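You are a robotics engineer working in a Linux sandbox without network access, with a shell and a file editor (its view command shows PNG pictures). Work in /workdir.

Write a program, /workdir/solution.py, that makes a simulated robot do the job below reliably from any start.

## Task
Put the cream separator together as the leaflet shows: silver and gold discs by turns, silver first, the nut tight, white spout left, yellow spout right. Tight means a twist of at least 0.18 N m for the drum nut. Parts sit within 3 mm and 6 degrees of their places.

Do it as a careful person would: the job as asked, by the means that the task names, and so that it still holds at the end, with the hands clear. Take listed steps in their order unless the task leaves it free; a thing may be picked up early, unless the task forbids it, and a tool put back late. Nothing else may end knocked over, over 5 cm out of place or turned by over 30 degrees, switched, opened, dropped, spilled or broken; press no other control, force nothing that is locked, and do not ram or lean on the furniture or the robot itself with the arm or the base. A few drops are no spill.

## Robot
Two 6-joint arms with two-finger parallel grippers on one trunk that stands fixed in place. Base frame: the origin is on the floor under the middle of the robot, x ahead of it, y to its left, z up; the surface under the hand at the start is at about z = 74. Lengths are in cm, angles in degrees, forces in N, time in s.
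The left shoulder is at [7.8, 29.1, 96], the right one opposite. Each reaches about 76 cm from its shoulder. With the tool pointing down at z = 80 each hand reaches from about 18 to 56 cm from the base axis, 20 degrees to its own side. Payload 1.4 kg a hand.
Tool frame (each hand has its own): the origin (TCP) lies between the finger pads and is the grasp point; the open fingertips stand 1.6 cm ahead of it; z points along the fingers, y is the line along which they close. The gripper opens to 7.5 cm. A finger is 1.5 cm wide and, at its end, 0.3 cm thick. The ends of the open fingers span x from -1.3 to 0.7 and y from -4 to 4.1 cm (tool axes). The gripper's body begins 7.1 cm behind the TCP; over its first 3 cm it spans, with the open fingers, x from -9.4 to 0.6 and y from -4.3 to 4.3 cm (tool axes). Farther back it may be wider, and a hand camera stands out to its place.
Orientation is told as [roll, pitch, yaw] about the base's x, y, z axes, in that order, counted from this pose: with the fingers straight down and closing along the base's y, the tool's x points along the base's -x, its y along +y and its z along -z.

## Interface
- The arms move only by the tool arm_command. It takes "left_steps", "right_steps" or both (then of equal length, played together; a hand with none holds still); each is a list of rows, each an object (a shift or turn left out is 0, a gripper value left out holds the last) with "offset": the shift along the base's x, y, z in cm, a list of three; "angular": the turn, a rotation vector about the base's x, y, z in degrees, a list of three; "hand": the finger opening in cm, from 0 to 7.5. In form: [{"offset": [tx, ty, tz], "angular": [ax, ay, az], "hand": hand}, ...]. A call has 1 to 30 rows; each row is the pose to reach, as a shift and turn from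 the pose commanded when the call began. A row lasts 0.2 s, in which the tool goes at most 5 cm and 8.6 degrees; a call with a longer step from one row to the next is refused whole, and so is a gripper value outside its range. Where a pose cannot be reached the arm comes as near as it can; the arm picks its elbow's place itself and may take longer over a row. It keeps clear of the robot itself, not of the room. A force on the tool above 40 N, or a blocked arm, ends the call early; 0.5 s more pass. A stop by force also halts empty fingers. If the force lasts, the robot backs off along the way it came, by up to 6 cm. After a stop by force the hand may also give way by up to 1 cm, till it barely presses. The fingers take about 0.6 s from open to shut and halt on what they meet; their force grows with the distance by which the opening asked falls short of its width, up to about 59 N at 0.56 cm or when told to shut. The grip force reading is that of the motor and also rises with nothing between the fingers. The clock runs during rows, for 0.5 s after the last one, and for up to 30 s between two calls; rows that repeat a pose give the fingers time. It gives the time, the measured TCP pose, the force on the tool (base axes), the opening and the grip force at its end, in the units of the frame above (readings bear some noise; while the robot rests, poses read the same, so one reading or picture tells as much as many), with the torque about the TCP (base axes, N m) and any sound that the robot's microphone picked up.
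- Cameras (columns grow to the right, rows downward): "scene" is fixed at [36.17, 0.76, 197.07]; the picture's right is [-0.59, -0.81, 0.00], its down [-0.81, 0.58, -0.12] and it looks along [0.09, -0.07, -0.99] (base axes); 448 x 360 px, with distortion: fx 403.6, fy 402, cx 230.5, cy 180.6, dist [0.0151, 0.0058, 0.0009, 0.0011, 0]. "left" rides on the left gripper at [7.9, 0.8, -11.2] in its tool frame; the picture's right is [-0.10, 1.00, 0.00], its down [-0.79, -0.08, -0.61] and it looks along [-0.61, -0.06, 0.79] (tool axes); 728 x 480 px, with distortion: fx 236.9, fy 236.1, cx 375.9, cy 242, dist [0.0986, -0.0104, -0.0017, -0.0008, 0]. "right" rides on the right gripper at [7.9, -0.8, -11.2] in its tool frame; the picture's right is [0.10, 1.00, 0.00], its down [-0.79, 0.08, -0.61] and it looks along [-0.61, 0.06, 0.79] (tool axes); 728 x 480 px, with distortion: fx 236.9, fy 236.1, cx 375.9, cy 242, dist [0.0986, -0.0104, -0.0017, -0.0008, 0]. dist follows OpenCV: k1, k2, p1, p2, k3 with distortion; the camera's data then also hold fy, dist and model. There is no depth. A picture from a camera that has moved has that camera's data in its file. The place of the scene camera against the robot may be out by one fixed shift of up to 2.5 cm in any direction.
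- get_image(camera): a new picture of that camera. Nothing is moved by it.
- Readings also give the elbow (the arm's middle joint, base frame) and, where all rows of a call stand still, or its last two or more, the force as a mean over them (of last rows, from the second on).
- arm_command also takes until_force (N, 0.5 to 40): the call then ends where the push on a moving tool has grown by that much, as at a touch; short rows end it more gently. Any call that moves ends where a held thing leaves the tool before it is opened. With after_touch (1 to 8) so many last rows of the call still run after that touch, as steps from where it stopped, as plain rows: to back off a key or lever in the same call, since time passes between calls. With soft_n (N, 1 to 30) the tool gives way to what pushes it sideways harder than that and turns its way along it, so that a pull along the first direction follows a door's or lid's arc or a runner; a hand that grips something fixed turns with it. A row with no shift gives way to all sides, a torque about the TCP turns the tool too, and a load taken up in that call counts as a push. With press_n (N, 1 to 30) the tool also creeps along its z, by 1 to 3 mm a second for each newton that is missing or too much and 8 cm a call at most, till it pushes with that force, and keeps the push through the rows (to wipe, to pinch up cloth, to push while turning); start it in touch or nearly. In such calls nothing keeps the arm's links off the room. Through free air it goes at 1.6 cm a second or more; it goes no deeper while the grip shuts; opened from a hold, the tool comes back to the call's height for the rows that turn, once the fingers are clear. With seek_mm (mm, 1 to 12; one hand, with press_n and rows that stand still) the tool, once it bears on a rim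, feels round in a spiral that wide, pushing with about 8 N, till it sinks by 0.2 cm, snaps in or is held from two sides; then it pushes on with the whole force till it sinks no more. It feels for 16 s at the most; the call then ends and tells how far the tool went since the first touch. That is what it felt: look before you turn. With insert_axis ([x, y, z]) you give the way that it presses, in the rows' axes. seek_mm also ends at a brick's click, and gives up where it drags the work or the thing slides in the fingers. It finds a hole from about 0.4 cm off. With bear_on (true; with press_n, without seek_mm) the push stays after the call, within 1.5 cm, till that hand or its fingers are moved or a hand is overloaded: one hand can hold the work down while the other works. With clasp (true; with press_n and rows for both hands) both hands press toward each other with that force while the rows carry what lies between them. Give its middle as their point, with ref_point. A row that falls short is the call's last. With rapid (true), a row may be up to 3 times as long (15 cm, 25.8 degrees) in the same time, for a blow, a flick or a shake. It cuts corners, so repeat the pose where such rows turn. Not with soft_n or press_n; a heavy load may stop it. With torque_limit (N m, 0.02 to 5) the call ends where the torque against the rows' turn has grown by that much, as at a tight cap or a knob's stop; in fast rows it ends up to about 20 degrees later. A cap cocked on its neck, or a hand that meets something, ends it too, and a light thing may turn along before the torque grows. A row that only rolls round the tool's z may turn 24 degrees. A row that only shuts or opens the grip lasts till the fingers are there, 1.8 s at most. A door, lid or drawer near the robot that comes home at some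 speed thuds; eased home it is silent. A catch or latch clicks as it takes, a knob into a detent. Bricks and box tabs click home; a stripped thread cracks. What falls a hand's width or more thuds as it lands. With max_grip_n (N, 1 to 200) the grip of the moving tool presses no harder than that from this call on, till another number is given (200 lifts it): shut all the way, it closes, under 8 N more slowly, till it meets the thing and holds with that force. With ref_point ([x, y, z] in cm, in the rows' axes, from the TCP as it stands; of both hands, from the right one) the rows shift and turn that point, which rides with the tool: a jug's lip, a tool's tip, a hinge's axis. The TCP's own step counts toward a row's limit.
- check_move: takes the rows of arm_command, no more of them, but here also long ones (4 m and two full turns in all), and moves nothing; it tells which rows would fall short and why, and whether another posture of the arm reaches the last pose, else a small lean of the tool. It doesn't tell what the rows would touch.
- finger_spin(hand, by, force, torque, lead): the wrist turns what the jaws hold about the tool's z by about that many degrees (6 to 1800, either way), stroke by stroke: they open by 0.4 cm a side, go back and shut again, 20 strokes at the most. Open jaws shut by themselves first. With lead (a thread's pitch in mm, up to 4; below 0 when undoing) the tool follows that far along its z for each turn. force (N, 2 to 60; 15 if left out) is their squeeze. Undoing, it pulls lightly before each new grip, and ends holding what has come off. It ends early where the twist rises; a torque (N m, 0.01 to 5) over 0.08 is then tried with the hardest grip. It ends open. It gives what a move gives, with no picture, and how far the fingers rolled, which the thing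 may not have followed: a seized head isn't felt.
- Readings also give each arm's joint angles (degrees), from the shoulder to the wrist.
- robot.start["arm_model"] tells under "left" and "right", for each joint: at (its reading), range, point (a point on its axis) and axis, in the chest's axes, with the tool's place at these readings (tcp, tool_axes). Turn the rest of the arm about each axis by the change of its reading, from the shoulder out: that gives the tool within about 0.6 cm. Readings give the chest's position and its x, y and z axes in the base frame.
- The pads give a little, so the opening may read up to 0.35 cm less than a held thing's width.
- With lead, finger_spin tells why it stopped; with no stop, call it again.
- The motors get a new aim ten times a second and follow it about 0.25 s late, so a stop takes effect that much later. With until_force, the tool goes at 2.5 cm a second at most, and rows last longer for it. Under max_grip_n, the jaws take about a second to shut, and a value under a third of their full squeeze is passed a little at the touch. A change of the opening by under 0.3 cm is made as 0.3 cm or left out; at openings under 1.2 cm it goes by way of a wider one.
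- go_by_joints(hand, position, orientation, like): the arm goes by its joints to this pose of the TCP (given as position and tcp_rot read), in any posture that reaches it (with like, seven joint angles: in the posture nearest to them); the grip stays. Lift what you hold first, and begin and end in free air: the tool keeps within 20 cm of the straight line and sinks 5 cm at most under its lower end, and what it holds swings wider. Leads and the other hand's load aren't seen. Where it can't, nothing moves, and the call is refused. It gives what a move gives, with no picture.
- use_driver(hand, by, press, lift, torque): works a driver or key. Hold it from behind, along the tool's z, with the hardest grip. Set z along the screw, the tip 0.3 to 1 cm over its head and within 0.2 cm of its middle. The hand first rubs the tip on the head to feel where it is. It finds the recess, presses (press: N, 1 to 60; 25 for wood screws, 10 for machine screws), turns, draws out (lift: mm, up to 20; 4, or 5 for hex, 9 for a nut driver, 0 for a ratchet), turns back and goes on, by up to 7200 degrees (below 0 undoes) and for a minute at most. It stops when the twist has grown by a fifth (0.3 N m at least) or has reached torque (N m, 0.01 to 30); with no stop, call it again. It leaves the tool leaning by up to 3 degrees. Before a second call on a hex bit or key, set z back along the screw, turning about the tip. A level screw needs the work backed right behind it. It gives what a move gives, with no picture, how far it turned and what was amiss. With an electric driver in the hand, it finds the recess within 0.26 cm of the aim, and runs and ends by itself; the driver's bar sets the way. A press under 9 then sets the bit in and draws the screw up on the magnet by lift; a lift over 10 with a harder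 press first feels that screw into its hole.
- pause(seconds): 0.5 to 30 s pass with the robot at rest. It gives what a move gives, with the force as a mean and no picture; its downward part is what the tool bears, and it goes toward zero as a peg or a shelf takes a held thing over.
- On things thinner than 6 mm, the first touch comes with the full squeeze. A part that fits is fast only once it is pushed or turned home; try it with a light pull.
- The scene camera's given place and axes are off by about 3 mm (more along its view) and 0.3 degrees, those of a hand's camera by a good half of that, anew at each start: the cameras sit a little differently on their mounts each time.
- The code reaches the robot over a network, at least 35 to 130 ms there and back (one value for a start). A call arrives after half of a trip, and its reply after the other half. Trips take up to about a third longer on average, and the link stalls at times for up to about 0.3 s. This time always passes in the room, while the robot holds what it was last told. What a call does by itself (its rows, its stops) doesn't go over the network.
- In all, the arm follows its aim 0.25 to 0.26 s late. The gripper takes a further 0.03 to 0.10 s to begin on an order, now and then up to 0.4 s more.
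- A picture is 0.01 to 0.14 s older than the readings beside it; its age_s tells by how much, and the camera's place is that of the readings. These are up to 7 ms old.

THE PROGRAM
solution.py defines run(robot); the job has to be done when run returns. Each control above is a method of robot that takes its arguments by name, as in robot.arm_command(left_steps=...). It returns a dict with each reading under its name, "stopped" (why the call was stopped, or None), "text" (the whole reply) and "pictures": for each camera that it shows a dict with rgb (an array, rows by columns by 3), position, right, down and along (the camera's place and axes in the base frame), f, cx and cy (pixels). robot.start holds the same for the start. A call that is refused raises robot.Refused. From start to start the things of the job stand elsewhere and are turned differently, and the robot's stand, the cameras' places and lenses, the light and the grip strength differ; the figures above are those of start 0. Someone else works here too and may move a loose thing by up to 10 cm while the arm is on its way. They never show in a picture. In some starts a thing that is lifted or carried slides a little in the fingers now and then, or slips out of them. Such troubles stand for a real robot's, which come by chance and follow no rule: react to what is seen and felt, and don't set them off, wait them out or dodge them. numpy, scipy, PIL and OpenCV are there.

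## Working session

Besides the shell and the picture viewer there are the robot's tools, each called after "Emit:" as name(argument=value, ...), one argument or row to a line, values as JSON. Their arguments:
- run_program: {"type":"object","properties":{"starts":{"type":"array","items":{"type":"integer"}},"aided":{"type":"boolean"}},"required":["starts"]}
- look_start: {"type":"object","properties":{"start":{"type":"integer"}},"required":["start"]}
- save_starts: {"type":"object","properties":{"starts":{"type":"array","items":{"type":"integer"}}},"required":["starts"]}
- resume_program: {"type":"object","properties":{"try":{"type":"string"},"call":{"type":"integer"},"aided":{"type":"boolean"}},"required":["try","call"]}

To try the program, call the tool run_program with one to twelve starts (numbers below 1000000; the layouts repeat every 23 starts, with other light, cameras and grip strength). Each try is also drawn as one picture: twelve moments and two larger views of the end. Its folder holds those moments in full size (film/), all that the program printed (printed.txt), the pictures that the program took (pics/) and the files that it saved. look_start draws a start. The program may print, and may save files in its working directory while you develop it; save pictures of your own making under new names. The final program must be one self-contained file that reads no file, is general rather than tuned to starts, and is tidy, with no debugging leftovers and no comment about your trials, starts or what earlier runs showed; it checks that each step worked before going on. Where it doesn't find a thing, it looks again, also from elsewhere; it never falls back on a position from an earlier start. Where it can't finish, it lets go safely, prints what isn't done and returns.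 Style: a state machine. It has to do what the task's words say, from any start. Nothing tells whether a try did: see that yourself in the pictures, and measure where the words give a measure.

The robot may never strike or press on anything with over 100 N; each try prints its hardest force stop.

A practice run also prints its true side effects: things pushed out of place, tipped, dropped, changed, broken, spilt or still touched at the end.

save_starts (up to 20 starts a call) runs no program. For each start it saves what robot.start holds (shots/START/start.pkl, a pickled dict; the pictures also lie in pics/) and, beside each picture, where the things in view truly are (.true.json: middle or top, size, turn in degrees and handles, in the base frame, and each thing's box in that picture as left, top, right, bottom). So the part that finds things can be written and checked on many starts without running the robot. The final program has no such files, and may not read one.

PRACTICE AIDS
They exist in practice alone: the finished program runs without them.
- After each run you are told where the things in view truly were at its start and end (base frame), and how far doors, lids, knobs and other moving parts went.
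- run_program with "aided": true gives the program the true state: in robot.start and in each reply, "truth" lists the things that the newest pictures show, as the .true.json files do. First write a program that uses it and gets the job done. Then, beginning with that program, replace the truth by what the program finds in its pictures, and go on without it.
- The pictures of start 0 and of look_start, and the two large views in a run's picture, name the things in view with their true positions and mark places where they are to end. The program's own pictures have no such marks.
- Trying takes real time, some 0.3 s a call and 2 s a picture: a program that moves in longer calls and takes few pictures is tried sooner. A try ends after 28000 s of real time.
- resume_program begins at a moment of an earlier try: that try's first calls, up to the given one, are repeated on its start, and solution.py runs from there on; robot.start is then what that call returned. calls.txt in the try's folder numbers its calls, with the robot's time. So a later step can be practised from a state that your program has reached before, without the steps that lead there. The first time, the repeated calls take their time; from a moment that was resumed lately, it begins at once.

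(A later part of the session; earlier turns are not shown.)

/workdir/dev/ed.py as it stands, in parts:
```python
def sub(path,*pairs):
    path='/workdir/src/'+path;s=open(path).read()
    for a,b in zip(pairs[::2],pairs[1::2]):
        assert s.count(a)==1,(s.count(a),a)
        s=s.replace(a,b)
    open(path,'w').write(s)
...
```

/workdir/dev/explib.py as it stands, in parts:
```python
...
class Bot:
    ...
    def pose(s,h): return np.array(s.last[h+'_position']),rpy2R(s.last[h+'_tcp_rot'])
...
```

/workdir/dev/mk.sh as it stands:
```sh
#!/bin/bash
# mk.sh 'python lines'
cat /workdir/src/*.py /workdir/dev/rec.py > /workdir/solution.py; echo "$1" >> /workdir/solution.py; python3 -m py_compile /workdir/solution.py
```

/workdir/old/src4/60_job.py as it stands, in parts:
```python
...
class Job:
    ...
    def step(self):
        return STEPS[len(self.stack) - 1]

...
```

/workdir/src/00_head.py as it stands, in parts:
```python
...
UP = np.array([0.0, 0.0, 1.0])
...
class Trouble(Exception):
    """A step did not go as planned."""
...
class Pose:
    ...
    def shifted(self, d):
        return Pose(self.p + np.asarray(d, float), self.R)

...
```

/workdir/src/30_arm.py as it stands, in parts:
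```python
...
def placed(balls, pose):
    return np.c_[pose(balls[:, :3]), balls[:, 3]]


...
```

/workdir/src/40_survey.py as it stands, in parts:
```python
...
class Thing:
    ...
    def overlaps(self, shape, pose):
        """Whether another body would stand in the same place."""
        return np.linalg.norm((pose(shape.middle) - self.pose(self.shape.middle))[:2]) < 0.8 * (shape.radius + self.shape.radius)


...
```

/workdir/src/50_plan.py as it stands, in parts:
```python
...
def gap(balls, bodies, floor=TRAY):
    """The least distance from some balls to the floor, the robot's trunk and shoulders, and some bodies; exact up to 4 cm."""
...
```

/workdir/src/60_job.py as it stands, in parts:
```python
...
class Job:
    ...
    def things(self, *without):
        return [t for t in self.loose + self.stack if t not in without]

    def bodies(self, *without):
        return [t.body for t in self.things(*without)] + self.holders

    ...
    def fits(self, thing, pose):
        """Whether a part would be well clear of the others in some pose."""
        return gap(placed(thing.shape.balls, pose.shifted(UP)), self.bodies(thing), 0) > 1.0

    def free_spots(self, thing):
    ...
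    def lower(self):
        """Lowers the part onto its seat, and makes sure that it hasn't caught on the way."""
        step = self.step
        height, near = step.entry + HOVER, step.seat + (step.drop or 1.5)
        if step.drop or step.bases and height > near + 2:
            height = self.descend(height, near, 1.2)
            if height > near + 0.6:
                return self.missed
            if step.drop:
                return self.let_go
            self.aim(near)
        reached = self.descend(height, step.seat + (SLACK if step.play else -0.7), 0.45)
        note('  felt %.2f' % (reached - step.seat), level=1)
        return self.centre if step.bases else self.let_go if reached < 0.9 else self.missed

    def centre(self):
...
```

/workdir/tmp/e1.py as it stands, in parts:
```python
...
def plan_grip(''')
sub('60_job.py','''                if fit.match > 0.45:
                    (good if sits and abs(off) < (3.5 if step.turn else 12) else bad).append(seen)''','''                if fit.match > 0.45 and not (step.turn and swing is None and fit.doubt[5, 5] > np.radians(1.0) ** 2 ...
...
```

Emit:
run_program(
  starts=[100,101,102,103,104,105],
)

```text
start 100: the program ran to its end; ended at 1627 s after 961 calls; force stops 0; side effects: none; picture: runs/051_start100/film.png
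truly, at the start (base frame, cm): cream separator stand middle [53.0, -6.9, 79.9], turned 27.0 degrees; drum foot middle [35.2, 10.3, 79.6], turned -48.0 degrees; silver cone disc middle [47.4, 33.4, 76.9], turned -89.0 degrees; gold cone disc middle [38.5, 41.9, 76.9], turned -89.0 degrees; silver cone disc middle [64.6, 14.4, 76.9], turned -89.0 degrees; gold cone disc middle [56.1, 33.5, 76.9], turned -89.0 degrees; silver cone disc middle [55.9, 42.2, 76.9], turned -89.0 degrees; gold cone disc middle [47.6, 24.7, 76.9], turned -89.0 degrees; silver cone disc middle [64.4, 23.4, 76.9], turned -89.0 degrees; gold cone disc middle [47.2, 42.1, 76.9], turned -89.0 degrees; silver cone disc middle [56.3, 24.8, 76.9], turned -89.0 degrees; blue neck disc middle [37.3, 21.8, 76.2], turned 132.0 degrees; drum hood middle [47.4, 13.4, 78.4], turned -144.0 degrees; white milk spout middle [37.9, -55.0, 77.6], turned 48.0 degrees; yellow cream spout middle [49.6, -32.7, 77.1], turned -89.0 degrees; float chamber middle [68.7, -30.7, 76.8], turned -152.0 degrees
truly, at the end (base frame, cm): cream separator stand middle [40.7, -8.7, 79.9], turned -89.0 degrees; drum foot middle [37.7, -8.7, 88.8], turned -94.0 degrees; drum hood middle [37.7, -8.8, 88.6], turned -177.0 degrees; white milk spout middle [37.7, -4.9, 87.8], turned -89.0 degrees; yellow cream spout middle [37.7, -12.6, 92.2], turned -89.0 degrees; float chamber middle [37.6, -8.9, 95.8], turned -115.0 degrees; red float middle [37.6, -8.9, 96.1], turned -41.0 degrees; milk tank middle [37.6, -8.9, 101.3], turned -29.0 degrees; milk stopper middle [37.6, -8.9, 103.5], turned -47.0 degrees; drum nut middle [37.7, -8.7, 92.9], turned -148.0 degrees; spout drying board middle [51.4, -41.3, 75.6], turned -89.0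 degrees; disc drying board middle [51.3, 27.7, 76.1], turned -89.0 degrees
stand at [37.6  -8.59 74.17] 1.34 goal [37. -9.] strokes 5
tight 18 strokes, free 0.05, twist 0.46, h 18.20
carry: the right arm was stopped on its way: stopped in row 5 (right hand): the held thing left the tool; the commanded pose is now the measured one
refound float [ 39.76 -28.67  74.95] [-0.   -0.01  1.  ] from [ 40.66 -28.48  86.5 ]
carry: the right arm was stopped on its way: stopped in row 4 (right hand): the held thing left the tool; the commanded pose is now the measured one
refound bowl [ 41.59 -51.62  74.98] [0.01 0.   1.  ] from [ 44.92 -47.89  83.01]
The cream separator is put together.
calls 961 pics 212 cpu 168

start 101: the program ran to its end; ended at 1481 s after 881 calls; force stops 0; side effects: none; picture: runs/051_start101/film.png
truly, at the start (base frame, cm): cream separator stand middle [52.1, -11.9, 79.9], turned 1.0 degrees; drum foot middle [30.1, 11.3, 79.6], turned -46.0 degrees; silver cone disc middle [41.1, 32.6, 76.9], turned -89.0 degrees; gold cone disc middle [32.3, 41.3, 76.9], turned -89.0 degrees; silver cone disc middle [58.1, 13.5, 76.9], turned -89.0 degrees; gold cone disc middle [49.8, 32.7, 76.9], turned -89.0 degrees; silver cone disc middle [49.7, 41.4, 76.9], turned -89.0 degrees; gold cone disc middle [41.2, 23.9, 76.9], turned -89.0 degrees; silver cone disc middle [58.0, 22.5, 76.9], turned -89.0 degrees; gold cone disc middle [41.0, 41.3, 76.9], turned -89.0 degrees; silver cone disc middle [49.9, 24.0, 76.9], turned -89.0 degrees; blue neck disc middle [32.5, 23.9, 76.2], turned -89.0 degrees; drum hood middle [47.6, 16.5, 78.4], turned -1.0 degrees; white milk spout middle [31.3, -53.7, 77.6], turned -93.0 degrees; yellow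 cream spout middle [45.5, -37.4, 77.1], turned -90.0 degrees; float chamber middle [65.2, -36.8, 76.8], turned 92.0 degrees
truly, at the end (base frame, cm): cream separator stand middle [35.5, -9.4, 79.9], turned -89.0 degrees; drum foot middle [32.5, -9.5, 88.8], turned -94.0 degrees; drum hood middle [32.5, -9.5, 88.6], turned -45.0 degrees; white milk spout middle [32.5, -5.7, 87.8], turned -89.0 degrees; yellow cream spout middle [32.5, -13.3, 92.2], turned -89.0 degrees; float chamber middle [32.4, -9.6, 95.8], turned 137.0 degrees; milk tank middle [32.4, -9.6, 101.3], turned -167.0 degrees; milk stopper middle [32.3, -9.6, 103.5], turned -29.0 degrees; drum nut middle [32.5, -9.5, 92.9], turned -149.0 degrees; spout drying board middle [47.0, -46.0, 75.6], turned -90.0 degrees; disc drying board middle [44.9, 26.9, 76.1], turned -89.0 degrees
stand at [32.62 -9.07 74.27] 1.44 goal [34.  -8.5] strokes 4
tight 17 strokes, free 0.04, twist 0.46, h 18.20
The cream separator is put together.
calls 881 pics 185 cpu 154

start 102: the program ran to its end; ended at 1521 s after 908 calls; force stops 0; side effects: none; picture: runs/051_start102/film.png
truly, at the start (base frame, cm): cream separator stand middle [54.4, 1.9, 79.9], turned -78.0 degrees; drum foot middle [36.9, 17.8, 79.6], turned 138.0 degrees; silver cone disc middle [42.1, 41.8, 76.9], turned -92.0 degrees; gold cone disc middle [33.7, 50.7, 76.9], turned -92.0 degrees; silver cone disc middle [58.4, 22.0, 76.9], turned -92.0 degrees; gold cone disc middle [50.8, 41.5, 76.9], turned -92.0 degrees; silver cone disc middle [51.0, 50.2, 76.9], turned -92.0 degrees; gold cone disc middle [41.9, 33.1, 76.9], turned -92.0 degrees; silver cone disc middle [58.6, 31.0, 76.9], turned -92.0 degrees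; gold cone disc middle [42.4, 50.5, 76.9], turned -92.0 degrees; silver cone disc middle [50.6, 32.8, 76.9], turned -92.0 degrees; blue neck disc middle [32.3, 31.4, 76.2], turned -88.0 degrees; drum hood middle [49.4, 20.6, 78.4], turned 59.0 degrees; white milk spout middle [32.3, -45.2, 77.6], turned -89.0 degrees; yellow cream spout middle [44.1, -28.2, 77.1], turned -89.0 degrees; float chamber middle [65.0, -26.6, 76.8], turned 62.0 degrees
truly, at the end (base frame, cm): cream separator stand middle [38.2, -5.7, 79.9], turned -92.0 degrees; drum foot middle [35.2, -5.6, 88.8], turned 83.0 degrees; drum hood middle [35.2, -5.6, 88.6], turned 22.0 degrees; white milk spout middle [35.3, -1.9, 87.8], turned -92.0 degrees; yellow cream spout middle [34.9, -9.6, 92.2], turned -91.0 degrees; float chamber middle [35.0, -5.7, 95.8], turned 95.0 degrees; red float middle [35.1, -5.6, 96.1], turned -76.0 degrees; milk tank middle [34.9, -5.7, 101.3], turned 150.0 degrees; milk stopper middle [34.9, -5.8, 103.5], turned -61.0 degrees; drum nut middle [35.2, -5.6, 92.9], turned 175.0 degrees; disc drying board middle [45.7, 35.9, 76.1], turned -92.0 degrees; spout drying board middle [45.7, -36.8, 75.6], turned -89.0 degrees
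stand at [34.98 -5.66 74.28] -1.40 goal [34.  -6.5] strokes 5
tight 18 strokes, free 0.06, twist 0.39, h 18.20
The cream separator is put together.
calls 908 pics 195 cpu 160

start 103: the program ran to its end; ended at 2062 s after 1528 calls; force stops 0; side effects: none; picture: runs/051_start103/film.png
truly, at the start (base frame, cm): cream separator stand middle [55.8, -5.4, 79.9], turned 79.0 degrees; drum foot middle [40.5, 10.8, 79.6], turned 55.0 degrees; silver cone disc middle [47.9, 35.4, 76.9], turned -84.0 degrees; gold cone disc middle [38.3, 43.1, 76.9], turned -84.0 degrees; silver cone disc middle [66.7, 18.0, 76.9], turned -84.0 degrees; gold cone disc middle [56.6, 36.3, 76.9], turned -84.0 degrees; silver cone disc middle [55.6, 45.0, 76.9], turned -84.0 degrees; gold cone disc middle [48.9, 26.8, 76.9], turned -84.0 degrees; silver cone disc middle [65.7, 27.0, 76.9], turned -84.0 degrees; gold cone disc middle [47.0, 44.1, 76.9], turned -84.0 degrees; silver cone disc middle [57.5, 27.7, 76.9], turned -84.0 degrees; blue neck disc middle [40.1, 28.4, 76.2], turned -149.0 degrees; drum hood middle [50.7, 16.0, 78.4], turned -38.0 degrees; white milk spout middle [46.6, -55.6, 77.6], turned 85.0 degrees; yellow cream spout middle [50.7, -33.5, 77.1], turned -92.0 degrees; float chamber middle [69.0, -28.0, 76.8], turned -144.0 degrees
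truly, at the end (base frame, cm): cream separator stand middle [41.0, -9.0, 79.9], turned -89.0 degrees; drum foot middle [38.0, -9.0, 88.8], turned -4.0 degrees; drum hood middle [38.0, -9.1, 88.6], turned -74.0 degrees; white milk spout middle [38.0, -5.1, 87.8], turned -90.0 degrees; yellow cream spout middle [38.0, -12.9, 92.2], turned -90.0 degrees; float chamber middle [37.9, -9.1, 95.8], turned -117.0 degrees; red float middle [38.0, -9.2, 96.1], turned 24.0 degrees; milk tank middle [49.8, -53.3, 79.0], turned -158.0 degrees; milk stopper middle [39.2, -35.8, 80.2], turned -92.0 degrees; drum nut middle [38.0, -9.0, 92.9], turned 97.0 degrees; spout drying board middle [52.0, -42.3, 75.6], turned -92.0 degrees; disc drying board middle [52.3, 30.1, 76.1], turned -84.0 degrees
stand at [37.95 -8.89 74.07] 0.62 goal [37. -9.] strokes 5
lower: the left arm was stopped: stopped in row 1 (left hand): the held thing left the tool; the commanded pose is now the measured one
refound nut [39.73 28.23 74.85] [0.02 0.01 1.  ] from [39.96 28.63 76.06]
tight 18 strokes, free 0.05, twist 0.44, h 18.20
MISSED bowl 0
MISSED bowl 1
MISSED bowl 2
MISSED bowl 3
MISSED bowl 4
line_up: the bowl doesn't go onto its seat
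MISSED bowl 0
MISSED bowl 1
MISSED bowl 2
MISSED bowl 3
MISSED bowl 4
line_up: the bowl doesn't go onto its seat
MISSED bowl 0
MISSED bowl 1
MISSED bowl 2
MISSED bowl 3
MISSED bowl 4
line_up: the bowl doesn't go onto its seat
MISSED bowl 0
MISSED bowl 1
MISSED bowl 2
MISSED bowl 3
MISSED bowl 4
line_up: the bowl doesn't go onto its seat
MISSED bowl 0
MISSED bowl 1
MISSED bowl 2
MISSED bowl 3
MISSED bowl 4
line_up: the bowl doesn't go onto its seat
MISSED bowl 0
MISSED bowl 1
MISSED bowl 2
MISSED bowl 3
MISSED bowl 4
line_up: the bowl doesn't go onto its seat
MISSED bowl 0
MISSED bowl 1
MISSED bowl 2
MISSED bowl 3
MISSED bowl 4
line_up: the bowl doesn't go onto its seat
MISSED bowl 0
MISSED bowl 1
MISSED bowl 2
MISSED bowl 3
MISSED bowl 4
line_up: the bowl doesn't go onto its seat
MISSED bowl 0
MISSED bowl 1
MISSED bowl 2
MISSED bowl 3
MISSED bowl 4
line_up: the bowl doesn't go onto its seat
MISSED bowl 0
MISSED bowl 1
MISSED bowl 2
MISSED bowl 3
MISSED bowl 4
line_up: the bowl doesn't go onto its seat
Not done: bowl, plug
calls 1528 pics 232 cpu 162

start 104: the program ran to its end; ended at 1968 s after 1167 calls; force stops 0; side effects: none; picture: runs/051_start104/film.png
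truly, at the start (base frame, cm): cream separator stand middle [53.9, -6.2, 79.9], turned -118.0 degrees; drum foot middle [36.7, 12.4, 79.6], turned -151.0 degrees; silver cone disc middle [45.8, 36.5, 76.9], turned -87.0 degrees; gold cone disc middle [36.6, 44.7, 76.9], turned -87.0 degrees; silver cone disc middle [63.8, 18.3, 76.9], turned -87.0 degrees; gold cone disc middle [54.5, 37.1, 76.9], turned -87.0 degrees; silver cone disc middle [54.0, 45.7, 76.9], turned -87.0 degrees; gold cone disc middle [46.4, 27.8, 76.9], turned -87.0 degrees; silver cone disc middle [63.2, 27.3, 76.9], turned -87.0 degrees; gold cone disc middle [45.3, 45.2, 76.9], turned -87.0 degrees; silver cone disc middle [55.1, 28.4, 76.9], turned -87.0 degrees; blue neck disc middle [32.7, 24.9, 76.1], turned -171.0 degrees; drum hood middle [52.8, 17.6, 78.4], turned -87.0 degrees; white milk spout middle [39.5, -50.3, 77.6], turned -90.0 degrees; yellow cream spout middle [51.5, -33.5, 77.1], turned -90.0 degrees; float chamber middle [69.8, -28.1, 76.8], turned 174.0 degrees
truly, at the end (base frame, cm): cream separator stand middle [41.5, -9.2, 79.9], turned -92.0 degrees; drum foot middle [38.5, -9.1, 88.8], turned 173.0 degrees; drum hood middle [38.6, -9.1, 88.6], turned -124.0 degrees; white milk spout middle [39.5, -50.3, 77.6], turned -90.0 degrees; yellow cream spout middle [51.5, -33.5, 77.1], turned -90.0 degrees; float chamber middle [69.8, -28.1, 76.8], turned 174.0 degrees; red float middle [39.3, -54.1, 76.1], turned -169.0 degrees; milk tank middle [74.7, -51.0, 78.9], turned -96.0 degrees; milk stopper middle [40.0, -36.2, 80.2], turned -90.0 degrees; drum nut middle [38.5, -9.1, 92.9], turned -74.0 degrees; spout drying board middle [53.0, -42.2, 75.6], turned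 -90.0 degrees; disc drying board middle [50.0, 31.0, 76.1], turned -87.0 degrees
stand at [38.19 -8.91 74.05] -2.11 goal [37. -9.] strokes 6
tight 17 strokes, free 0.04, twist 0.40, h 18.20
check_aside: the float isn't where it was put
search: the float wasn't found
search: the float wasn't found
search: the float wasn't found
search: the float wasn't found
search: the float wasn't found
search: the float wasn't found
search: the float wasn't found
Not done: white, yellow, chamber, float, bowl, plug
calls 1167 pics 334 cpu 200

start 105: the program ran to its end; ended at 1404 s after 880 calls; force stops 0; side effects: none; picture: runs/051_start105/film.png
truly, at the start (base frame, cm): cream separator stand middle [52.0, -7.2, 79.9], turned -179.0 degrees; drum foot middle [41.6, 14.4, 79.6], turned 82.0 degrees; silver cone disc middle [45.7, 33.8, 76.9], turned -90.0 degrees; gold cone disc middle [37.0, 42.5, 76.9], turned -90.0 degrees; silver cone disc middle [62.5, 14.5, 76.9], turned -90.0 degrees; gold cone disc middle [54.4, 33.8, 76.9], turned -90.0 degrees; silver cone disc middle [54.4, 42.5, 76.9], turned -90.0 degrees; gold cone disc middle [45.7, 25.1, 76.9], turned -90.0 degrees; silver cone disc middle [62.5, 23.5, 76.9], turned -90.0 degrees; gold cone disc middle [45.7, 42.5, 76.9], turned -90.0 degrees; silver cone disc middle [54.4, 25.1, 76.9], turned -90.0 degrees; blue neck disc middle [31.1, 24.1, 76.0], turned 89.0 degrees; drum hood middle [52.9, 10.9, 78.4], turned -103.0 degrees; white milk spout middle [39.5, -54.7, 77.6], turned 83.0 degrees; yellow cream spout middle [49.5, -33.2, 77.1], turned -91.0 degrees; float chamber middle [71.7, -38.5, 76.7], turned -98.0 degrees
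truly, at the end (base frame, cm): cream separator stand middle [41.9, -9.7, 79.9], turned -91.0 degrees; drum foot middle [38.9, -9.6, 88.8], turned 84.0 degrees; drum hood middle [38.9, -9.6, 88.6], turned -140.0 degrees; white milk spout middle [39.0, -5.8, 87.8], turned -92.0 degrees; yellow cream spout middle [38.8, -13.4, 92.2], turned -91.0 degrees; float chamber middle [38.9, -9.6, 95.8], turned -53.0 degrees; red float middle [38.9, -9.7, 96.1], turned -110.0 degrees; milk tank middle [38.8, -9.6, 101.3], turned 22.0 degrees; milk stopper middle [38.9, -9.6, 103.5], turned -52.0 degrees; drum nut middle [38.9, -9.6, 92.9], turned -157.0 degrees; spout drying board middle [50.9, -41.9, 75.6], turned -91.0 degrees; disc drying board middle [49.5, 28.0, 76.1], turned -90.0 degrees
stand at [39.07 -9.33 74.13] -1.34 goal [37.5 -9. ] strokes 4
tight 18 strokes, free 0.05, twist 0.44, h 18.20
The cream separator is put together.
calls 880 pics 186 cpu 151
```

```bash
cd /workdir; n=$(grep -n "pick float" runs/051_start103/log.txt | head -1 | cut -d: -f1); tail -n +$n runs/051_start103/log.txt | head -120
```

```text
825 pick float right [ 35.67 -26.79  74.85] tilt 50.00 
829   seen float [ 0.02  0.01 -0.  ] m 0.83 lean 0.3
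831   seen float [-0.05  0.11 -0.02] m 0.80 lean 0.3
832   at grip [-0.07  0.01  0.02] None
833   width 1.48
836   held m 0.60 w 94 shown 0.83
836   in hand [ 0.08  0.03 -0.11] [-0.4  -0.4   0.46] o 1.48
836 STATE carry 17 pic 175
838 STATE line_up 17 pic 175
839   held m 0.69 w 94 shown 0.83
839   in hand [ 0.03 -0.02 -0.07] [ 0.13  0.11 -0.19] o 1.48
839   stack [-0.17  0.03  0.  ] lean 0.4 m 0.68 w 428 [0.04 0.04 0.01]
839   lined [ 0.12  0.14 -0.09] lean 0.70
840 STATE lower 17 pic 176
841   low 23.45 [-0.11 -0.07 23.33] [-0.2 -0.4 -1. ]
842   low 22.30 [-0.1  -0.09 22.06] [-0.9 -0.5 -0.5]
843   held m 0.79 w 62 shown 0.55
843   in hand [ 0.01 -0.   -0.03] [ 0.02  0.56 -0.01] o 1.48
843   stack [-0.17  0.18  0.02] lean 0.5 m 0.73 w 382 [0.03 0.03 0.01]
843   lined [-0.05 -0.12 -0.25] lean 1.24
845   low 21.68 [-0.03 -0.04 21.71] [-0.8 -0.1  0.7]
846   low 21.30 [-0.1  -0.01 21.14] [ 0.2 -0.7  2. ]
847   low 20.92 [-0.02 -0.04 21.01] [-0.8 -0.6  0.4]
847   felt 0.21
847 STATE centre 17 pic 177
848   in hand [ 0. -0.  0.] [0. 0. 0.] o 1.48
848   stack [-0.16  0.16  0.01] lean 0.5 m 0.74 w 378 [0.03 0.03 0.01]
848 lowered float [ 0.01 -0.07  0.21] proud 0.22 lean 0.1 [-0.8 -0.6  0.4]
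848 STATE let_go 17 pic 178
851 STATE check 18 pic 178
852   stack [-0.1   0.08  0.03] lean 0.5 m 0.73 w 380 [0.04 0.05 0.01]
852 placed float [ 0.09 -0.13  0.03] lean 0.7 off 0.0 m 0.73 w 35
852 STATE choose 18 pic 179
852 STATE pick 18 pic 179
852 pick bowl right [ 72.33 -49.73  74.73] tilt 70.00 ASIDE
856   seen bowl [-0.07  0.18 -0.  ] m 0.60 lean 7.8
858   seen bowl [-0.05 -0.18  0.03] m 0.58 lean 7.5
859   at grip [0.05 0.05 0.12] None
860   width 0.83
863   in hand [ 0.  0. -0.] [0. 0. 0.] o 0.83
863 STATE carry 18 pic 182
865 STATE line_up 18 pic 182
866   in hand [0. 0. 0.] [ 0. -0.  0.] o 0.82
868 STATE lower 18 pic 183
869   low 3.17 [-0.15  0.25  3.08] [ 0.6 -0.9 -1.8]
870   low 2.74 [-0.18  0.29  2.73] [ 0.4  0.  -0.9]
871   low 2.31 [-0.17  0.38  2.12] [-1.2  0.9 -0.9]
872   low 1.88 [-0.16  0.25  1.75] [-0.9  0.  -1. ]
873   low 1.45 [-0.13  0.28  1.23] [-1.4 -0.3 -0.3]
874   low 1.02 [0.13 0.12 1.21] [-0.9  0.2  0.1]
875   low 0.59 [ 0.41 -0.08  1.17] [-1.6  0.   2.2]
876   low 0.16 [ 0.69 -0.1   1.14] [-2.6  0.2  4.5]
876   felt 1.14
876 STATE missed 18 pic 183
876 MISSED bowl 0
878 STATE line_up 18 pic 183
879   in hand [ 0.  0. -0.] [ 0. -0.  0.] o 0.52
881 STATE lower 18 pic 184
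882   low 3.17 [-0.09  0.18  3.05] [ 0.7  0.7 -0.7]
883   low 2.74 [-0.17  0.28  2.57] [ 0.2  1.1 -0.6]
884   low 2.31 [-0.2   0.33  2.09] [ 0.8 -1.  -1.1]
885   low 1.88 [-0.12  0.32  1.76] [-0.4  0.9 -1.5]
886   low 1.45 [-0.15  0.21  1.4 ] [-0.6 -0.2 -1.3]
887   low 1.02 [0.12 0.08 1.22] [-1.1  0.6 -0.3]
888   low 0.59 [ 0.41 -0.15  1.19] [-1.1  0.7  2.2]
889   low 0.16 [ 0.71 -0.2   1.14] [-1.7  0.8  4. ]
889   felt 1.14
889 STATE missed 18 pic 184
889 MISSED bowl 1
891 STATE line_up 18 pic 184
892   in hand [0. 0. 0.] [-0.  0. -0.] o 0.52
893 STATE lower 18 pic 185
894   low 3.17 [-0.15  0.27  2.99] [-0.1 -0.5 -1.7]
895   low 2.74 [-0.2   0.16  2.58] [-0.1  1.3 -1.8]
896   low 2.31 [-0.1   0.12  2.08] [ 0.1 -0.4 -1.7]
897   low 1.88 [-0.08  0.15  1.66] [-0.2  0.2 -1.8]
898   low 1.45 [-0.07  0.11  1.24] [ 0.7  0.  -0.9]
899   low 1.02 [0.15 0.06 1.2 ] [-2.1  1.3  0. ]
900   low 0.59 [ 0.4  -0.25  1.19] [-1.9  1.2  2.5]
901   low 0.16 [ 0.78 -0.32  1.13] [-2.3  0.8  4.8]
901   felt 1.13
901 STATE missed 18 pic 185
901 MISSED bowl 2
903 STATE line_up 18 pic 185
904   in hand [-0.  0. -0.] [-0. -0.  0.] o 0.52
905 STATE lower 18 pic 186
906   low 3.17 [-0.04  0.5   2.88] [ 0.9  1.1 -1.5]
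907   low 2.74 [-0.02  0.52  2.63] [-0.4  1.3 -1.3]
908   low 2.31 [-0.01  0.48  2.14] [-1.  -0.1 -1.7]
909   low 1.88 [-0.04  0.51  1.73] [-0.6  0.1 -2.8]
910   low 1.45 [-0.05  0.53  1.24] [-0.7 -0.1 -1.8]
911   low 1.02 [0.22 0.16 1.18] [-1.1  0.9 -0.4]
912   low 0.59 [0.49 0.1  1.19] [-1.7  1.9  2.3]
913   low 0.16 [0.75 0.   1.14] [-2.5  1.   4.5]
913   felt 1.14
913 STATE missed 18 pic 186
913 MISSED bowl 3
915 STATE line_up 18 pic 186
916   in hand [-0.  0. -0.] [0. 0. 0.] o 0.52
919 STATE lower 18 pic 187
920   low 3.17 [-0.43  0.19  2.93] [-0.1  0.3 -0.6]
921   low 2.74 [-0.35  0.19  2.52] [-0.2  0.1 -1.9]
922   low 2.31 [-0.46  0.18  2.09] [-0.6  1.1 -0.9]
923   low 1.88 [-0.42  0.22  1.73] [ 0.3 -0.8 -0.8]
924   low 1.45 [-0.49  0.21  1.21] [ 0.1  0.9 -1. ]
925   low 1.02 [-0.15  0.01  1.18] [-0.5  0.8  0.3]
926   low 0.59 [ 0.18 -0.18  1.18] [-2.5  0.4  2.1]
927   low 0.16 [ 0.51 -0.3   1.11] [-2.8  0.6  3.1]
927   felt 1.11
927 STATE missed 18 pic 187
927 MISSED bowl 4
929 STATE line_up 18 pic 187
929 STATE recover 18 pic 187
929 STATE put_aside 18 pic 187
929 STATE carry 18 pic 187
931 STATE line_up 18 pic 187
932   in hand [-0. -0.  0.] [-0.  0.  0.] o 0.52
933 STATE lower 18 pic 188
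934   low 3.17 [-0.09  0.2   2.96] [ 0.8  0.2 -1.2]
935   low 2.74 [-0.14  0.2   2.55] [ 0.   0.6 -1.3]
```

```bash
cd /workdir; n=$(grep -n "tight 17" runs/051_start104/log.txt | head -1 | cut -d: -f1); grep found runs/051_start104/log.txt | head -1;  tail -n +$n runs/051_start104/log.txt | head -50
```

```text
51 found 20 [('chamber', [69.6, -28.2, 74.5], 1), ('stand', [51.0, -4.9, 74.0], 0), ('yellow', [51.3, -29.9, 74.8], 0), ('neck', [32.8, 25.0, 74.9], 14), ('float', [40.1, -27.6, 74.9], 1), ('silver', [55.0, 28.4, 76.0], 0), ('silver', [45.8, 36.6, 76.1], 0), ('gold', [45.3, 45.4, 76.1], 0), ('gold', [54.5, 37.1, 76.0], 0), ('gold', [46.3, 27.9, 76.1], 0), ('gold', [36.5, 44.9, 76.2], 1), ('silver', [54.0, 45.8, 76.1], 0), ('silver', [63.7, 18.3, 75.9], 1), ('silver', [63.2, 27.3, 75.9], 0), ('bowl', [73.9, -51.2, 74.6], 8), ('white', [39.2, -54.4, 75.0], 1), ('foot', [36.5, 12.5, 74.9], 1), ('hood', [52.7, 17.6, 74.7], 0), ('nut', [37.6, 38.4, 74.8], 0), ('plug', [39.9, -36.2, 75.0], 0)]
723 tight 17 strokes, free 0.04, twist 0.40, h 18.20
724 STATE choose 14 pic 143
724 STATE pick 14 pic 143
724 pick float right [ 40.06 -27.6   74.93] tilt 15.00 ASIDE
728   seen float [-0.01  0.11  0.03] m 0.77 lean 0.6
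730   seen float [-0.    0.02 -0.06] m 0.80 lean 0.9
731   at grip [ 0.06 -0.05  0.01] None
732   width 1.46
735   held m 0.76 w 89 shown 0.74
735   in hand [ 0.12  0.02 -0.12] [ 0.    0.22 -0.07] o 1.46
735 STATE carry 14 pic 146
738 STATE line_up 14 pic 146
739   held m 0.78 w 93 shown 0.75
739   in hand [ 0.03  0.01 -0.05] [-0.4  -0.05  0.12] o 1.46
740 STATE lower 14 pic 147
741   low 3.17 [-0.11  0.08  3.  ] [-0.9 -0.1  1. ]
742   low 2.74 [-0.1  -0.09  2.74] [-0.4  0.   0.3]
743   low 2.31 [-0.   -0.03  2.28] [0.2 0.3 0.5]
744   low 1.88 [-0.07  0.03  1.85] [-0.5 -1.2  0.4]
745   low 1.45 [-0.05 -0.01  1.42] [0.6 0.7 0.8]
746   low 1.02 [-0.08  0.02  0.94] [-0.1 -0.3  0.1]
747   low 0.59 [-0.06  0.07  0.56] [0.6 0.1 0.7]
748   low 0.16 [-0.13  0.1   0.1 ] [-0.6  0.5  2.5]
749   low -0.27 [-0.12  0.13 -0.01] [-3.5  2.3 12. ]
749   felt -0.01
749 STATE let_go 14 pic 147
752 STATE check_aside 14 pic 147
756 STATE recover 14 pic 149
759 STATE choose 14 pic 149
759 STATE search 14 pic 149
816 STATE recover 14 pic 176
818 STATE choose 14 pic 176
818 STATE search 14 pic 176
873 STATE recover 14 pic 202
875 STATE choose 14 pic 202
875 STATE search 14 pic 202
924 STATE recover 14 pic 225
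926 STATE choose 14 pic 225
926 STATE search 14 pic 225
984 STATE recover 14 pic 252
986 STATE choose 14 pic 252
986 STATE search 14 pic 252
1043 STATE recover 14 pic 279
1045 STATE choose 14 pic 279
1045 STATE search 14 pic 279
1104 STATE recover 14 pic 307
1106 STATE choose 14 pic 307
1106 STATE search 14 pic 307
1164 STATE recover 14 pic 334
1166 STATE choose 14 pic 334
```

```bash
cd /workdir; grep -H ASIDE runs/04[5-9]*/log.txt runs/05*/log.txt | cut -c1-120; cat dev/pic.py; python3 - <<'E'
import pickle,sys
d=None
E
python3 dev/pic.py 051_start103 180,181,182,183 0.8 2
```

```text
runs/046_start23/log.txt:698 pick float right [ 40.64 -26.65  74.84] tilt 15.00 ASIDE
runs/046_start35/log.txt:823 pick bowl right [ 73.92 -51.18  74.51] tilt 70.00 ASIDE
runs/046_start47/log.txt:651 pick float right [ 37.62 -14.9   74.94] tilt 15.00 ASIDE
runs/046_start48/log.txt:687 pick float right [ 38.72 -25.19  74.88] tilt 15.00 ASIDE
runs/047_start31/log.txt:813 pick bowl right [ 63.14 -57.13  74.78] tilt 45.00 ASIDE
runs/047_start34/log.txt:559 pick nut left [34.28 36.25 74.73] tilt 20.00 ASIDE
runs/047_start34/log.txt:893 pick bowl right [ 72.27 -49.64  74.69] tilt 65.00 ASIDE
runs/047_start53/log.txt:781 pick bowl right [ 69.37 -46.26  74.86] tilt 50.00 ASIDE
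runs/047_start59/log.txt:800 pick bowl right [ 63.54 -57.64  74.78] tilt 50.00 ASIDE
runs/048_start19/log.txt:701 pick float right [ 35.35 -22.46  74.89] tilt 10.00 ASIDE
runs/048_start19/log.txt:728 pick float right [ 38.91 -21.79  74.93] tilt 15.00 ASIDE
runs/048_start19/log.txt:882 pick bowl right [ 67.31 -49.34  74.77] tilt 55.00 ASIDE
runs/048_start22/log.txt:570 pick nut left [34.62 35.58 74.65] tilt 20.00 ASIDE
runs/048_start22/log.txt:775 pick float right [ 39.92 -25.15  74.9 ] tilt 15.00 ASIDE
runs/048_start22/log.txt:927 pick bowl right [ 69.13 -51.07  74.78] tilt 55.00 ASIDE
runs/048_start56/log.txt:666 pick float right [ 30.95 -23.4   74.94] tilt 10.00 ASIDE
runs/049_start18/log.txt:581 pick hood right [58.93  6.14 77.14] tilt 59.23 ASIDE
runs/049_start18/log.txt:614 pick hood left [32.73 23.92 78.7 ] tilt 55.10 ASIDE
runs/050_start19/log.txt:1006 pick plug right [ 42.41 -28.25  75.5 ] tilt 106.18 ASIDE
runs/051_start100/log.txt:846 pick bowl right [ 63.06 -57.15  74.75] tilt 45.00 ASIDE
runs/051_start101/log.txt:790 pick bowl right [ 62.08 -60.78  74.53] tilt 45.00 ASIDE
runs/051_start102/log.txt:692 pick float right [ 30.93 -23.38  74.96] tilt 10.00 ASIDE
runs/051_start103/log.txt:517 pick nut left [34.34 36.23 74.85] tilt 30.00 ASIDE
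runs/051_start103/log.txt:852 pick bowl right [ 72.33 -49.73  74.73] tilt 70.00 ASIDE
runs/051_start104/log.txt:724 pick float right [ 40.06 -27.6   74.93] tilt 15.00 ASIDE
runs/051_start105/log.txt:795 pick bowl right [ 63.58 -57.64  74.79] tilt 50.00 ASIDE
import sys,pickle,cv2,numpy as np,glob
# pic.py run idx,.. [scale cols x0,y0,x1,y1] : pictures with fitted traces
d=pickle.load(open(glob.glob('/workdir/runs/'+sys.argv[1]+'*/data.pkl')[0],'rb'))
A=sys.argv+[None]*5
idx=[int(x) for x in A[2].split(',')];sc=float(A[3] or 1);cols=int(A[4] or 2);box=[int(x) for x in (A[5] or '0,0,728,330').split(',')]
ims=[]
for i in idx:
    p=d['pics'][i];im=p['pic']['rgb'][:,:,::-1]
    if im.shape[1]!=728: im=np.pad(im,((0,120),(0,280),(0,0)))
    im=cv2.resize((255*(im[box[1]:box[3],box[0]:box[2]]/255.)**.8).astype(np.uint8),None,fx=sc,fy=sc,interpolation=cv2.INTER_CUBIC)
    F=p.get('fits',[]) if not A[6] else []
    for (m,px),c in zip(F[-3:],[(255,0,255),(0,255,0),(255,255,0)]):
        for u in (px-box[:2]+.5)*sc-.5: cv2.circle(im,(int(u[0]*8),int(u[1]*8)),7,c,-1,cv2.LINE_AA,3)
    cv2.putText(im,'%d %s %s'%(i,p.get('state',''),[float(f[0]) for f in F[-3:]]),(5,16),0,0.5,(0,255,0),2);ims.append(im)
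while len(ims)%cols: ims.append(ims[0]*0)
cv2.imwrite('/workdir/tmp/a.png',np.vstack([np.hstack(ims[i:i+cols]) for i in range(0,len(ims),cols)]))
```

View /workdir/tmp/a.png

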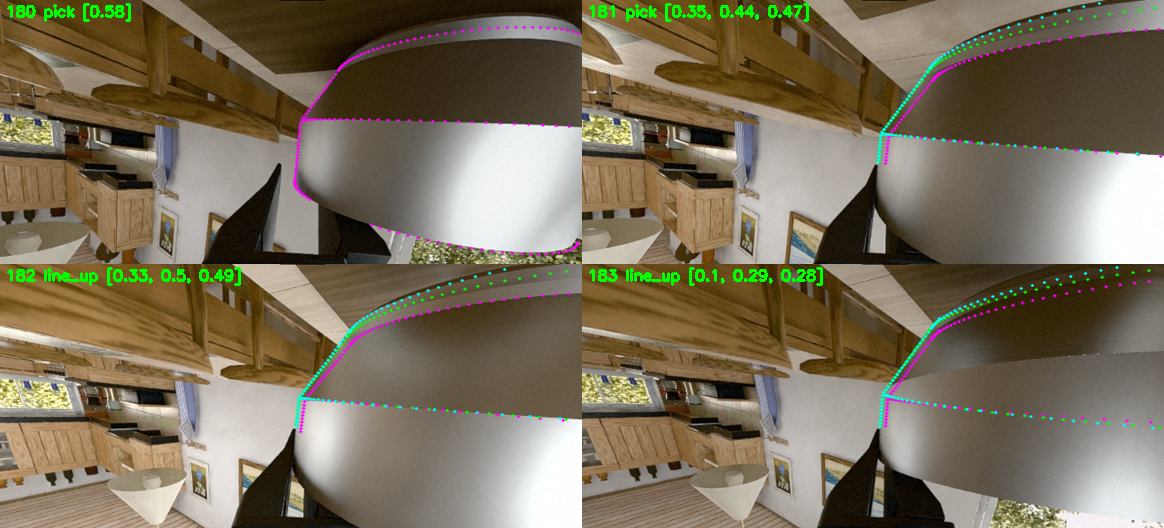

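```bash
cd /workdir; for r in 046_start35 047_start31 047_start34 047_start53 047_start59 048_start19 048_start22 051_start100 051_start101 051_start105; do echo "== $r"; awk '/pick bowl.*ASIDE/{p=1} p&&/pick|seen|width|in hand|held|felt|MISSED/{print} p&&/STATE centre/{exit}' runs/$r/log.txt | cut -c1-90 | awk '{printf "%s | ", $0} /felt/{print ""}' | sed 's/  */ /g' | cut -c1-560; done
```

```text
== 046_start35
823 pick bowl right [ 73.92 -51.18 74.51] tilt 70.00 ASIDE | 827 seen bowl [-0.12 0.13 -0.13] m 0.68 lean 7.6 | 829 seen bowl [-0.08 -0.14 0.02] m 0.58 lean 7.4 | 831 width 0.51 | 834 held m 0.62 w 70 shown 0.41 | 834 in hand [-0.04 -0.06 0.38] [ 0.52 -1.76 0.68] o 0.51 | 850 felt -0.05 | 
853 STATE pick 18 pic 175 | 853 pick bowl right [ 51.29 -29.84 74.78] tilt 25.00 | 857 seen bowl [0.61 0.17 0.02] m 0.85 lean 0.7 | 860 seen bowl [ 0.02 -0.04 -0.02] m 0.87 lean 0.6 | 862 width 0.31 | 865 held m 0.83 w 307 shown 0.68 | 865 in hand [ 0.19 0.03 -0.15] [-1.04 0.13 -1.17] o 0.31 | 868 held m 0.80 w 307 shown 0.68 | 868 in hand [-0.01 -0.01 0. ] [ 0.07 -0.03 -0.01] o 0.31 | 873 felt 0.10 | 
== 047_start31
813 pick bowl right [ 63.14 -57.13 74.78] tilt 45.00 ASIDE | 817 seen bowl [0.06 0.22 0. ] m 0.73 lean 0.4 | 820 seen bowl [-0.07 0.07 -0.05] m 0.68 lean 0.4 | 822 width 0.46 | 825 held m 0.76 w 207 shown 0.53 | 825 in hand [0.01 0.1 0.09] [-0.37 0.21 -0.3 ] o 0.46 | 839 felt -0.01 | 
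842 STATE pick 18 pic 170 | 842 pick bowl right [ 40.59 -52.39 74.95] tilt 25.00 | 860 STATE pick 18 pic 177 | 860 pick bowl right [ 48.54 -49.73 74.96] tilt 25.00 | 864 seen bowl [-0.05 0.05 -0.11] m 0.79 lean 0.4 | 867 seen bowl [0.1 0.06 0.06] m 0.79 lean 0.4 | 869 width 0.30 | 872 held m 0.78 w 310 shown 0.68 | 872 in hand [-0.04 -0.06 -0.08] [ 0.94 0.04 -0.48] o 0.30 | 876 held m 0.75 w 310 shown 0.68 | 876 in hand [-0. 0.01 -0.01] [-0. -0.02 0.02] o 0.30 | 878 held m 0.75 w 310 shown 0.68 | 878 in hand [ 0. 0. -0.] [0.01 0.01 0.01] o 0.30 | 885 fel
== 047_start34
893 pick bowl right [ 72.27 -49.64 74.69] tilt 65.00 ASIDE | 897 seen bowl [ 0.08 0.09 -0.07] m 0.62 lean 7.8 | 899 seen bowl [-0.1 -0.27 -0.01] m 0.58 lean 8.0 | 901 width 0.66 | 904 in hand [ 0. -0. -0.] [0. 0. 0.] o 0.66 | 919 felt -0.15 | 
922 STATE pick 18 pic 186 | 922 pick bowl right [ 47.02 -51.88 74.84] tilt 25.00 | 926 seen bowl [ 0.69 -0.38 -0.18] m 0.71 lean 0.2 | 928 seen bowl [-0.05 -0.15 0.03] m 0.70 lean 0.2 | 930 width 0.28 | 933 held m 0.66 w 300 shown 0.65 | 933 in hand [ 0.03 -0.03 -0.18] [ 0.92 -0.04 0.4 ] o 0.28 | 937 held m 0.66 w 300 shown 0.65 | 937 in hand [0.02 0.03 0. ] [-0.08 0.08 0.08] o 0.28 | 942 felt 0.22 | 
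== 047_start53
781 pick bowl right [ 69.37 -46.26 74.86] tilt 50.00 ASIDE | 785 seen bowl [-0.1 0.24 -0.11] m 0.78 lean 0.2 | 787 seen bowl [-0.04 -0.12 0.06] m 0.65 lean 0.2 | 789 width 0.54 | 792 held m 0.76 w 169 shown 0.53 | 792 in hand [-0.49 0.09 -0.03] [ 0.22 -1.93 -0.7 ] o 0.54 | 805 felt 0.02 | 
808 STATE pick 18 pic 167 | 808 pick bowl right [ 41.94 -46.01 74.87] tilt 20.00 | 812 seen bowl [ 0.87 -0.48 0.06] m 0.83 lean 0.3 | 815 seen bowl [ 0.03 0. -0. ] m 0.82 lean 0.4 | 817 width 0.32 | 820 held m 0.80 w 309 shown 0.66 | 820 in hand [ 0.18 0.02 -0.13] [-0.98 0.22 -1.03] o 0.32 | 824 held m 0.78 w 308 shown 0.66 | 824 in hand [ 0. 0. -0.01] [-0.05 -0.01 -0.02] o 0.32 | 829 felt 0.19 | 
== 047_start59
800 pick bowl right [ 63.54 -57.64 74.78] tilt 50.00 ASIDE | 805 seen bowl [-0.07 0.27 -0.04] m 0.70 lean 0.2 | 807 seen bowl [ 0. 0.01 -0.03] m 0.63 lean 0.1 | 809 width 0.50 | 812 held m 0.71 w 195 shown 0.60 | 812 in hand [-0.4 0.13 -0.05] [-0.86 -1.31 1.65] o 0.50 | 826 felt 0.11 | 
829 STATE pick 18 pic 168 | 829 pick bowl right [ 39.85 -50.82 74.82] tilt 25.00 | 833 seen bowl [ 0.89 -0.56 0.06] m 0.79 lean 0.4 | 835 seen bowl [-0.07 -0.13 -0. ] m 0.77 lean 0.4 | 837 width 0.29 | 840 held m 0.74 w 292 shown 0.66 | 840 in hand [ 0.18 0.06 -0.23] [-1.36 0.3 -1.11] o 0.29 | 844 held m 0.71 w 292 shown 0.66 | 844 in hand [-0.01 0.03 0. ] [-0.08 -0.04 0.07] o 0.29 | 848 held m 0.71 w 292 shown 0.66 | 848 in hand [ 0. -0.01 -0.01] [ 0. 0. -0.03] o 0.29 | 854 felt 0.08 | 
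== 048_start19
882 pick bowl right [ 67.31 -49.34 74.77] tilt 55.00 ASIDE | 886 seen bowl [-0.03 0.25 -0.07] m 0.66 lean 8.2 | 888 seen bowl [0.04 0.03 0.01] m 0.63 lean 8.1 | 890 width 0.49 | 893 held m 0.56 w 71 shown 0.42 | 893 in hand [-0.53 -0.05 0.07] [ 0.14 -1.34 -2.46] o 0.49 | 906 felt 0.19 | 
909 STATE pick 18 pic 184 | 909 pick bowl right [ 50.77 -24.71 74.75] tilt 25.00 | 913 seen bowl [ 0.76 -0.26 0.06] m 0.77 lean 0.4 | 915 seen bowl [-0.05 0.05 0.01] m 0.77 lean 0.4 | 917 width 0.35 | 920 held m 0.73 w 302 shown 0.67 | 920 in hand [ 0.01 0. -0.15] [-0.87 -0.06 -0.18] o 0.32 | 923 held m 0.72 w 302 shown 0.67 | 923 in hand [0. 0.02 0. ] [-0.1 0.03 0.07] o 0.32 | 928 felt 0.35 | 
== 048_start22
927 pick bowl right [ 69.13 -51.07 74.78] tilt 55.00 ASIDE | 931 seen bowl [ 0.04 0.06 -0.03] m 0.63 lean 0.3 | 934 seen bowl [-0.13 -0.16 -0.08] m 0.63 lean 0.4 | 936 width 0.48 | 939 held m 0.68 w 78 shown 0.47 | 939 in hand [-0.26 0.07 0.13] [ 0.35 -0.46 1.76] o 0.48 | 955 felt 0.02 | 
958 STATE pick 18 pic 200 | 958 pick bowl right [ 50.45 -28.58 74.81] tilt 25.00 | 962 seen bowl [ 0.64 -0.05 0.04] m 0.74 lean 0.5 | 964 seen bowl [ 0.02 0.09 -0. ] m 0.73 lean 0.4 | 966 width 0.41 | 969 held m 0.71 w 289 shown 0.65 | 969 in hand [ 0. 0.12 -0.05] [-0.78 0.13 0.26] o 0.41 | 972 held m 0.72 w 292 shown 0.66 | 972 in hand [-0.02 0.01 -0.02] [-0.09 -0.12 -0.03] o 0.41 | 976 held m 0.71 w 292 shown 0.66 | 976 in hand [ 0. 0. -0.] [-0. 0.01 0.01] o 0.41 | 981 felt 0.37 | 
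== 051_start100
846 pick bowl right [ 63.06 -57.15 74.75] tilt 45.00 ASIDE | 850 seen bowl [ 0. 0.13 -0.06] m 0.70 lean 0.3 | 852 seen bowl [ 0.02 0.19 -0.02] m 0.69 lean 0.4 | 854 width 0.46 | 857 held m 0.68 w 207 shown 0.52 | 857 in hand [-0.11 0.08 0.07] [-0.49 -0.06 -0.57] o 0.46 | 860 held m 0.69 w 207 shown 0.52 | 860 in hand [-0. 0.01 0.01] [-0.06 -0.08 0.05] o 0.46 | 872 felt -0.05 | 
879 STATE pick 18 pic 190 | 879 pick bowl right [ 40.54 -52.57 75.02] tilt 25.00 | 883 seen bowl [ 0. 0.01 -0.05] m 0.76 lean 0.8 | 885 seen bowl [ 0. -0. 0.01] m 0.73 lean 0.7 | 887 width 0.39 | 890 held m 0.71 w 304 shown 0.68 | 890 in hand [ 0.09 0.04 -0.11] [-0.94 -0.04 -0.57] o 0.39 | 906 STATE pick 18 pic 199 | 906 pick bowl right [ 41.71 -51.49 75.04] tilt 25.00 | 910 seen bowl [-0.15 -0.1 -0.09] m 0.74 lean 0.6 | 912 seen bowl [-0.01 0.19 0.04] m 0.55 lean 0.7 | 914 width 0.41 | 917 held m 0.70 w 307 shown 0.67 | 917 in hand [-0.05 -0.08 -0.02] [
== 051_start101
790 pick bowl right [ 62.08 -60.78 74.53] tilt 45.00 ASIDE | 794 seen bowl [ 0.03 0.22 -0.07] m 0.68 lean 0.3 | 796 seen bowl [ 0.02 0.17 -0.07] m 0.63 lean 0.5 | 798 width 0.36 | 801 held m 0.62 w 200 shown 0.51 | 801 in hand [-0.34 -0.12 -0.08] [ 0.57 -0.34 -1.93] o 0.36 | 804 held m 0.69 w 200 shown 0.51 | 804 in hand [ 0.01 0. -0. ] [ 0.08 0.07 -0.08] o 0.36 | 814 felt 0.07 | 
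821 STATE pick 18 pic 169 | 821 pick bowl right [ 31.66 -58.03 74.96] tilt 25.00 | 825 seen bowl [ 0.06 0.09 -0.11] m 0.68 lean 0.6 | 827 seen bowl [ 0.02 0. -0.01] m 0.67 lean 0.6 | 829 width 0.36 | 832 held m 0.65 w 296 shown 0.65 | 832 in hand [-0.14 -0.12 -0.14] [ 0.96 0.18 -1.12] o 0.36 | 836 held m 0.64 w 296 shown 0.65 | 836 in hand [-0.01 0.02 -0.01] [-0.03 -0.07 0.03] o 0.36 | 838 held m 0.65 w 296 shown 0.65 | 838 in hand [-0. -0. -0.] [ 0.01 -0.01 -0. ] o 0.36 | 843 felt 0.33 | 
== 051_start105
795 pick bowl right [ 63.58 -57.64 74.79] tilt 50.00 ASIDE | 800 seen bowl [-0.05 0.22 -0.03] m 0.77 lean 0.2 | 802 seen bowl [-0.01 -0.01 -0.04] m 0.75 lean 0.3 | 804 width 0.49 | 807 held m 0.66 w 83 shown 0.51 | 807 in hand [-0.66 0.18 0.06] [-0.48 -2.05 2.95] o 0.49 | 810 held m 0.54 w 82 shown 0.51 | 810 in hand [-0.01 0.1 -0.11] [-1.01 0.35 0.65] o 0.49 | 821 felt 0.10 | 
828 STATE pick 18 pic 174 | 828 pick bowl right [ 40.63 -51.18 74.96] tilt 25.00 | 832 seen bowl [-0.1 -0.05 -0.1 ] m 0.79 lean 0.3 | 834 seen bowl [-0. -0.01 0.01] m 0.79 lean 0.3 | 836 width 0.32 | 839 held m 0.77 w 293 shown 0.64 | 839 in hand [ 0.08 0.02 -0.07] [0.68 0.07 0.37] o 0.32 | 843 held m 0.83 w 293 shown 0.64 | 843 in hand [0.01 0.01 0. ] [-0.02 0.03 0.03] o 0.32 | 848 felt 0.05 | 
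```

```bash
cd /workdir; cat dev/ed.py; cat > tmp/e6.py <<'E'
import sys; sys.path.insert(0,'/workdir/dev')
from ed import *
sub('60_job.py','''        return gap(placed(thing.shape.balls, pose.shifted(UP)), self.bodies(thing), 0) > 1.0
''','''        inside = any(t.overlaps(thing.shape, pose) for t in self.things(thing))
        return not inside and gap(placed(thing.shape.balls, pose.shifted(UP)), self.bodies(thing), 0) > 1.0
''',
'''        return self.centre if step.bases else self.let_go if reached < 0.9 else self.missed
''','''        if not step.bases and reached > 2.2:
            self.spots = [spot for spot in self.spots if spot is not self.axis]
            raise Trouble(f"something is in the way of the {step.kind}")
        return self.centre if step.bases else self.let_go
''')
E
python3 tmp/e6.py; grep -n "spots" src/60_job.py
```

```text
def sub(path,*pairs):
    path='/workdir/src/'+path;s=open(path).read()
    for a,b in zip(pairs[::2],pairs[1::2]):
        assert s.count(a)==1,(s.count(a),a)
        s=s.replace(a,b)
    open(path,'w').write(s)
def between(path,a,b,new):
    path='/workdir/src/'+path;s=open(path).read();i=s.index(a);j=s.index(b,i+1) if b else len(s)
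    open(path,'w').write(s[:i]+new+s[j:])
42:        self.spots = []             # flat places where parts have stood
217:        self.spots = [t.home for t in things if t.home and t.shape.radius > 2.8]
304:    def free_spots(self, thing):
306:        spots = [spot for spot in self.spots if self.fits(thing, spot)]
308:        return sorted(spots, key=lambda spot: np.linalg.norm(spot.p - thing.pose.p) + 2 * max(np.linalg.norm(spot.p - shoulder), 50))
312:        for spot in self.free_spots(thing) if thing.kind not in HOLDERS else ():
323:        for spot, way in itertools.product(self.free_spots(thing) if thing.toppled else (), (180, 150, -150, 120, -120, 105, -105, 90, -90)):
517:            self.spots = [spot for spot in self.spots if spot is not self.axis]
738:        return [thing.home] * bool(free) + self.free_spots(thing)
```

```bash
cd /workdir; dev/mk.sh ''; rm -rf runs/042_*/pics runs/01*/pics; rm -f runs/051_start10[0125]/data.pkl
```

```text
(no output)
```

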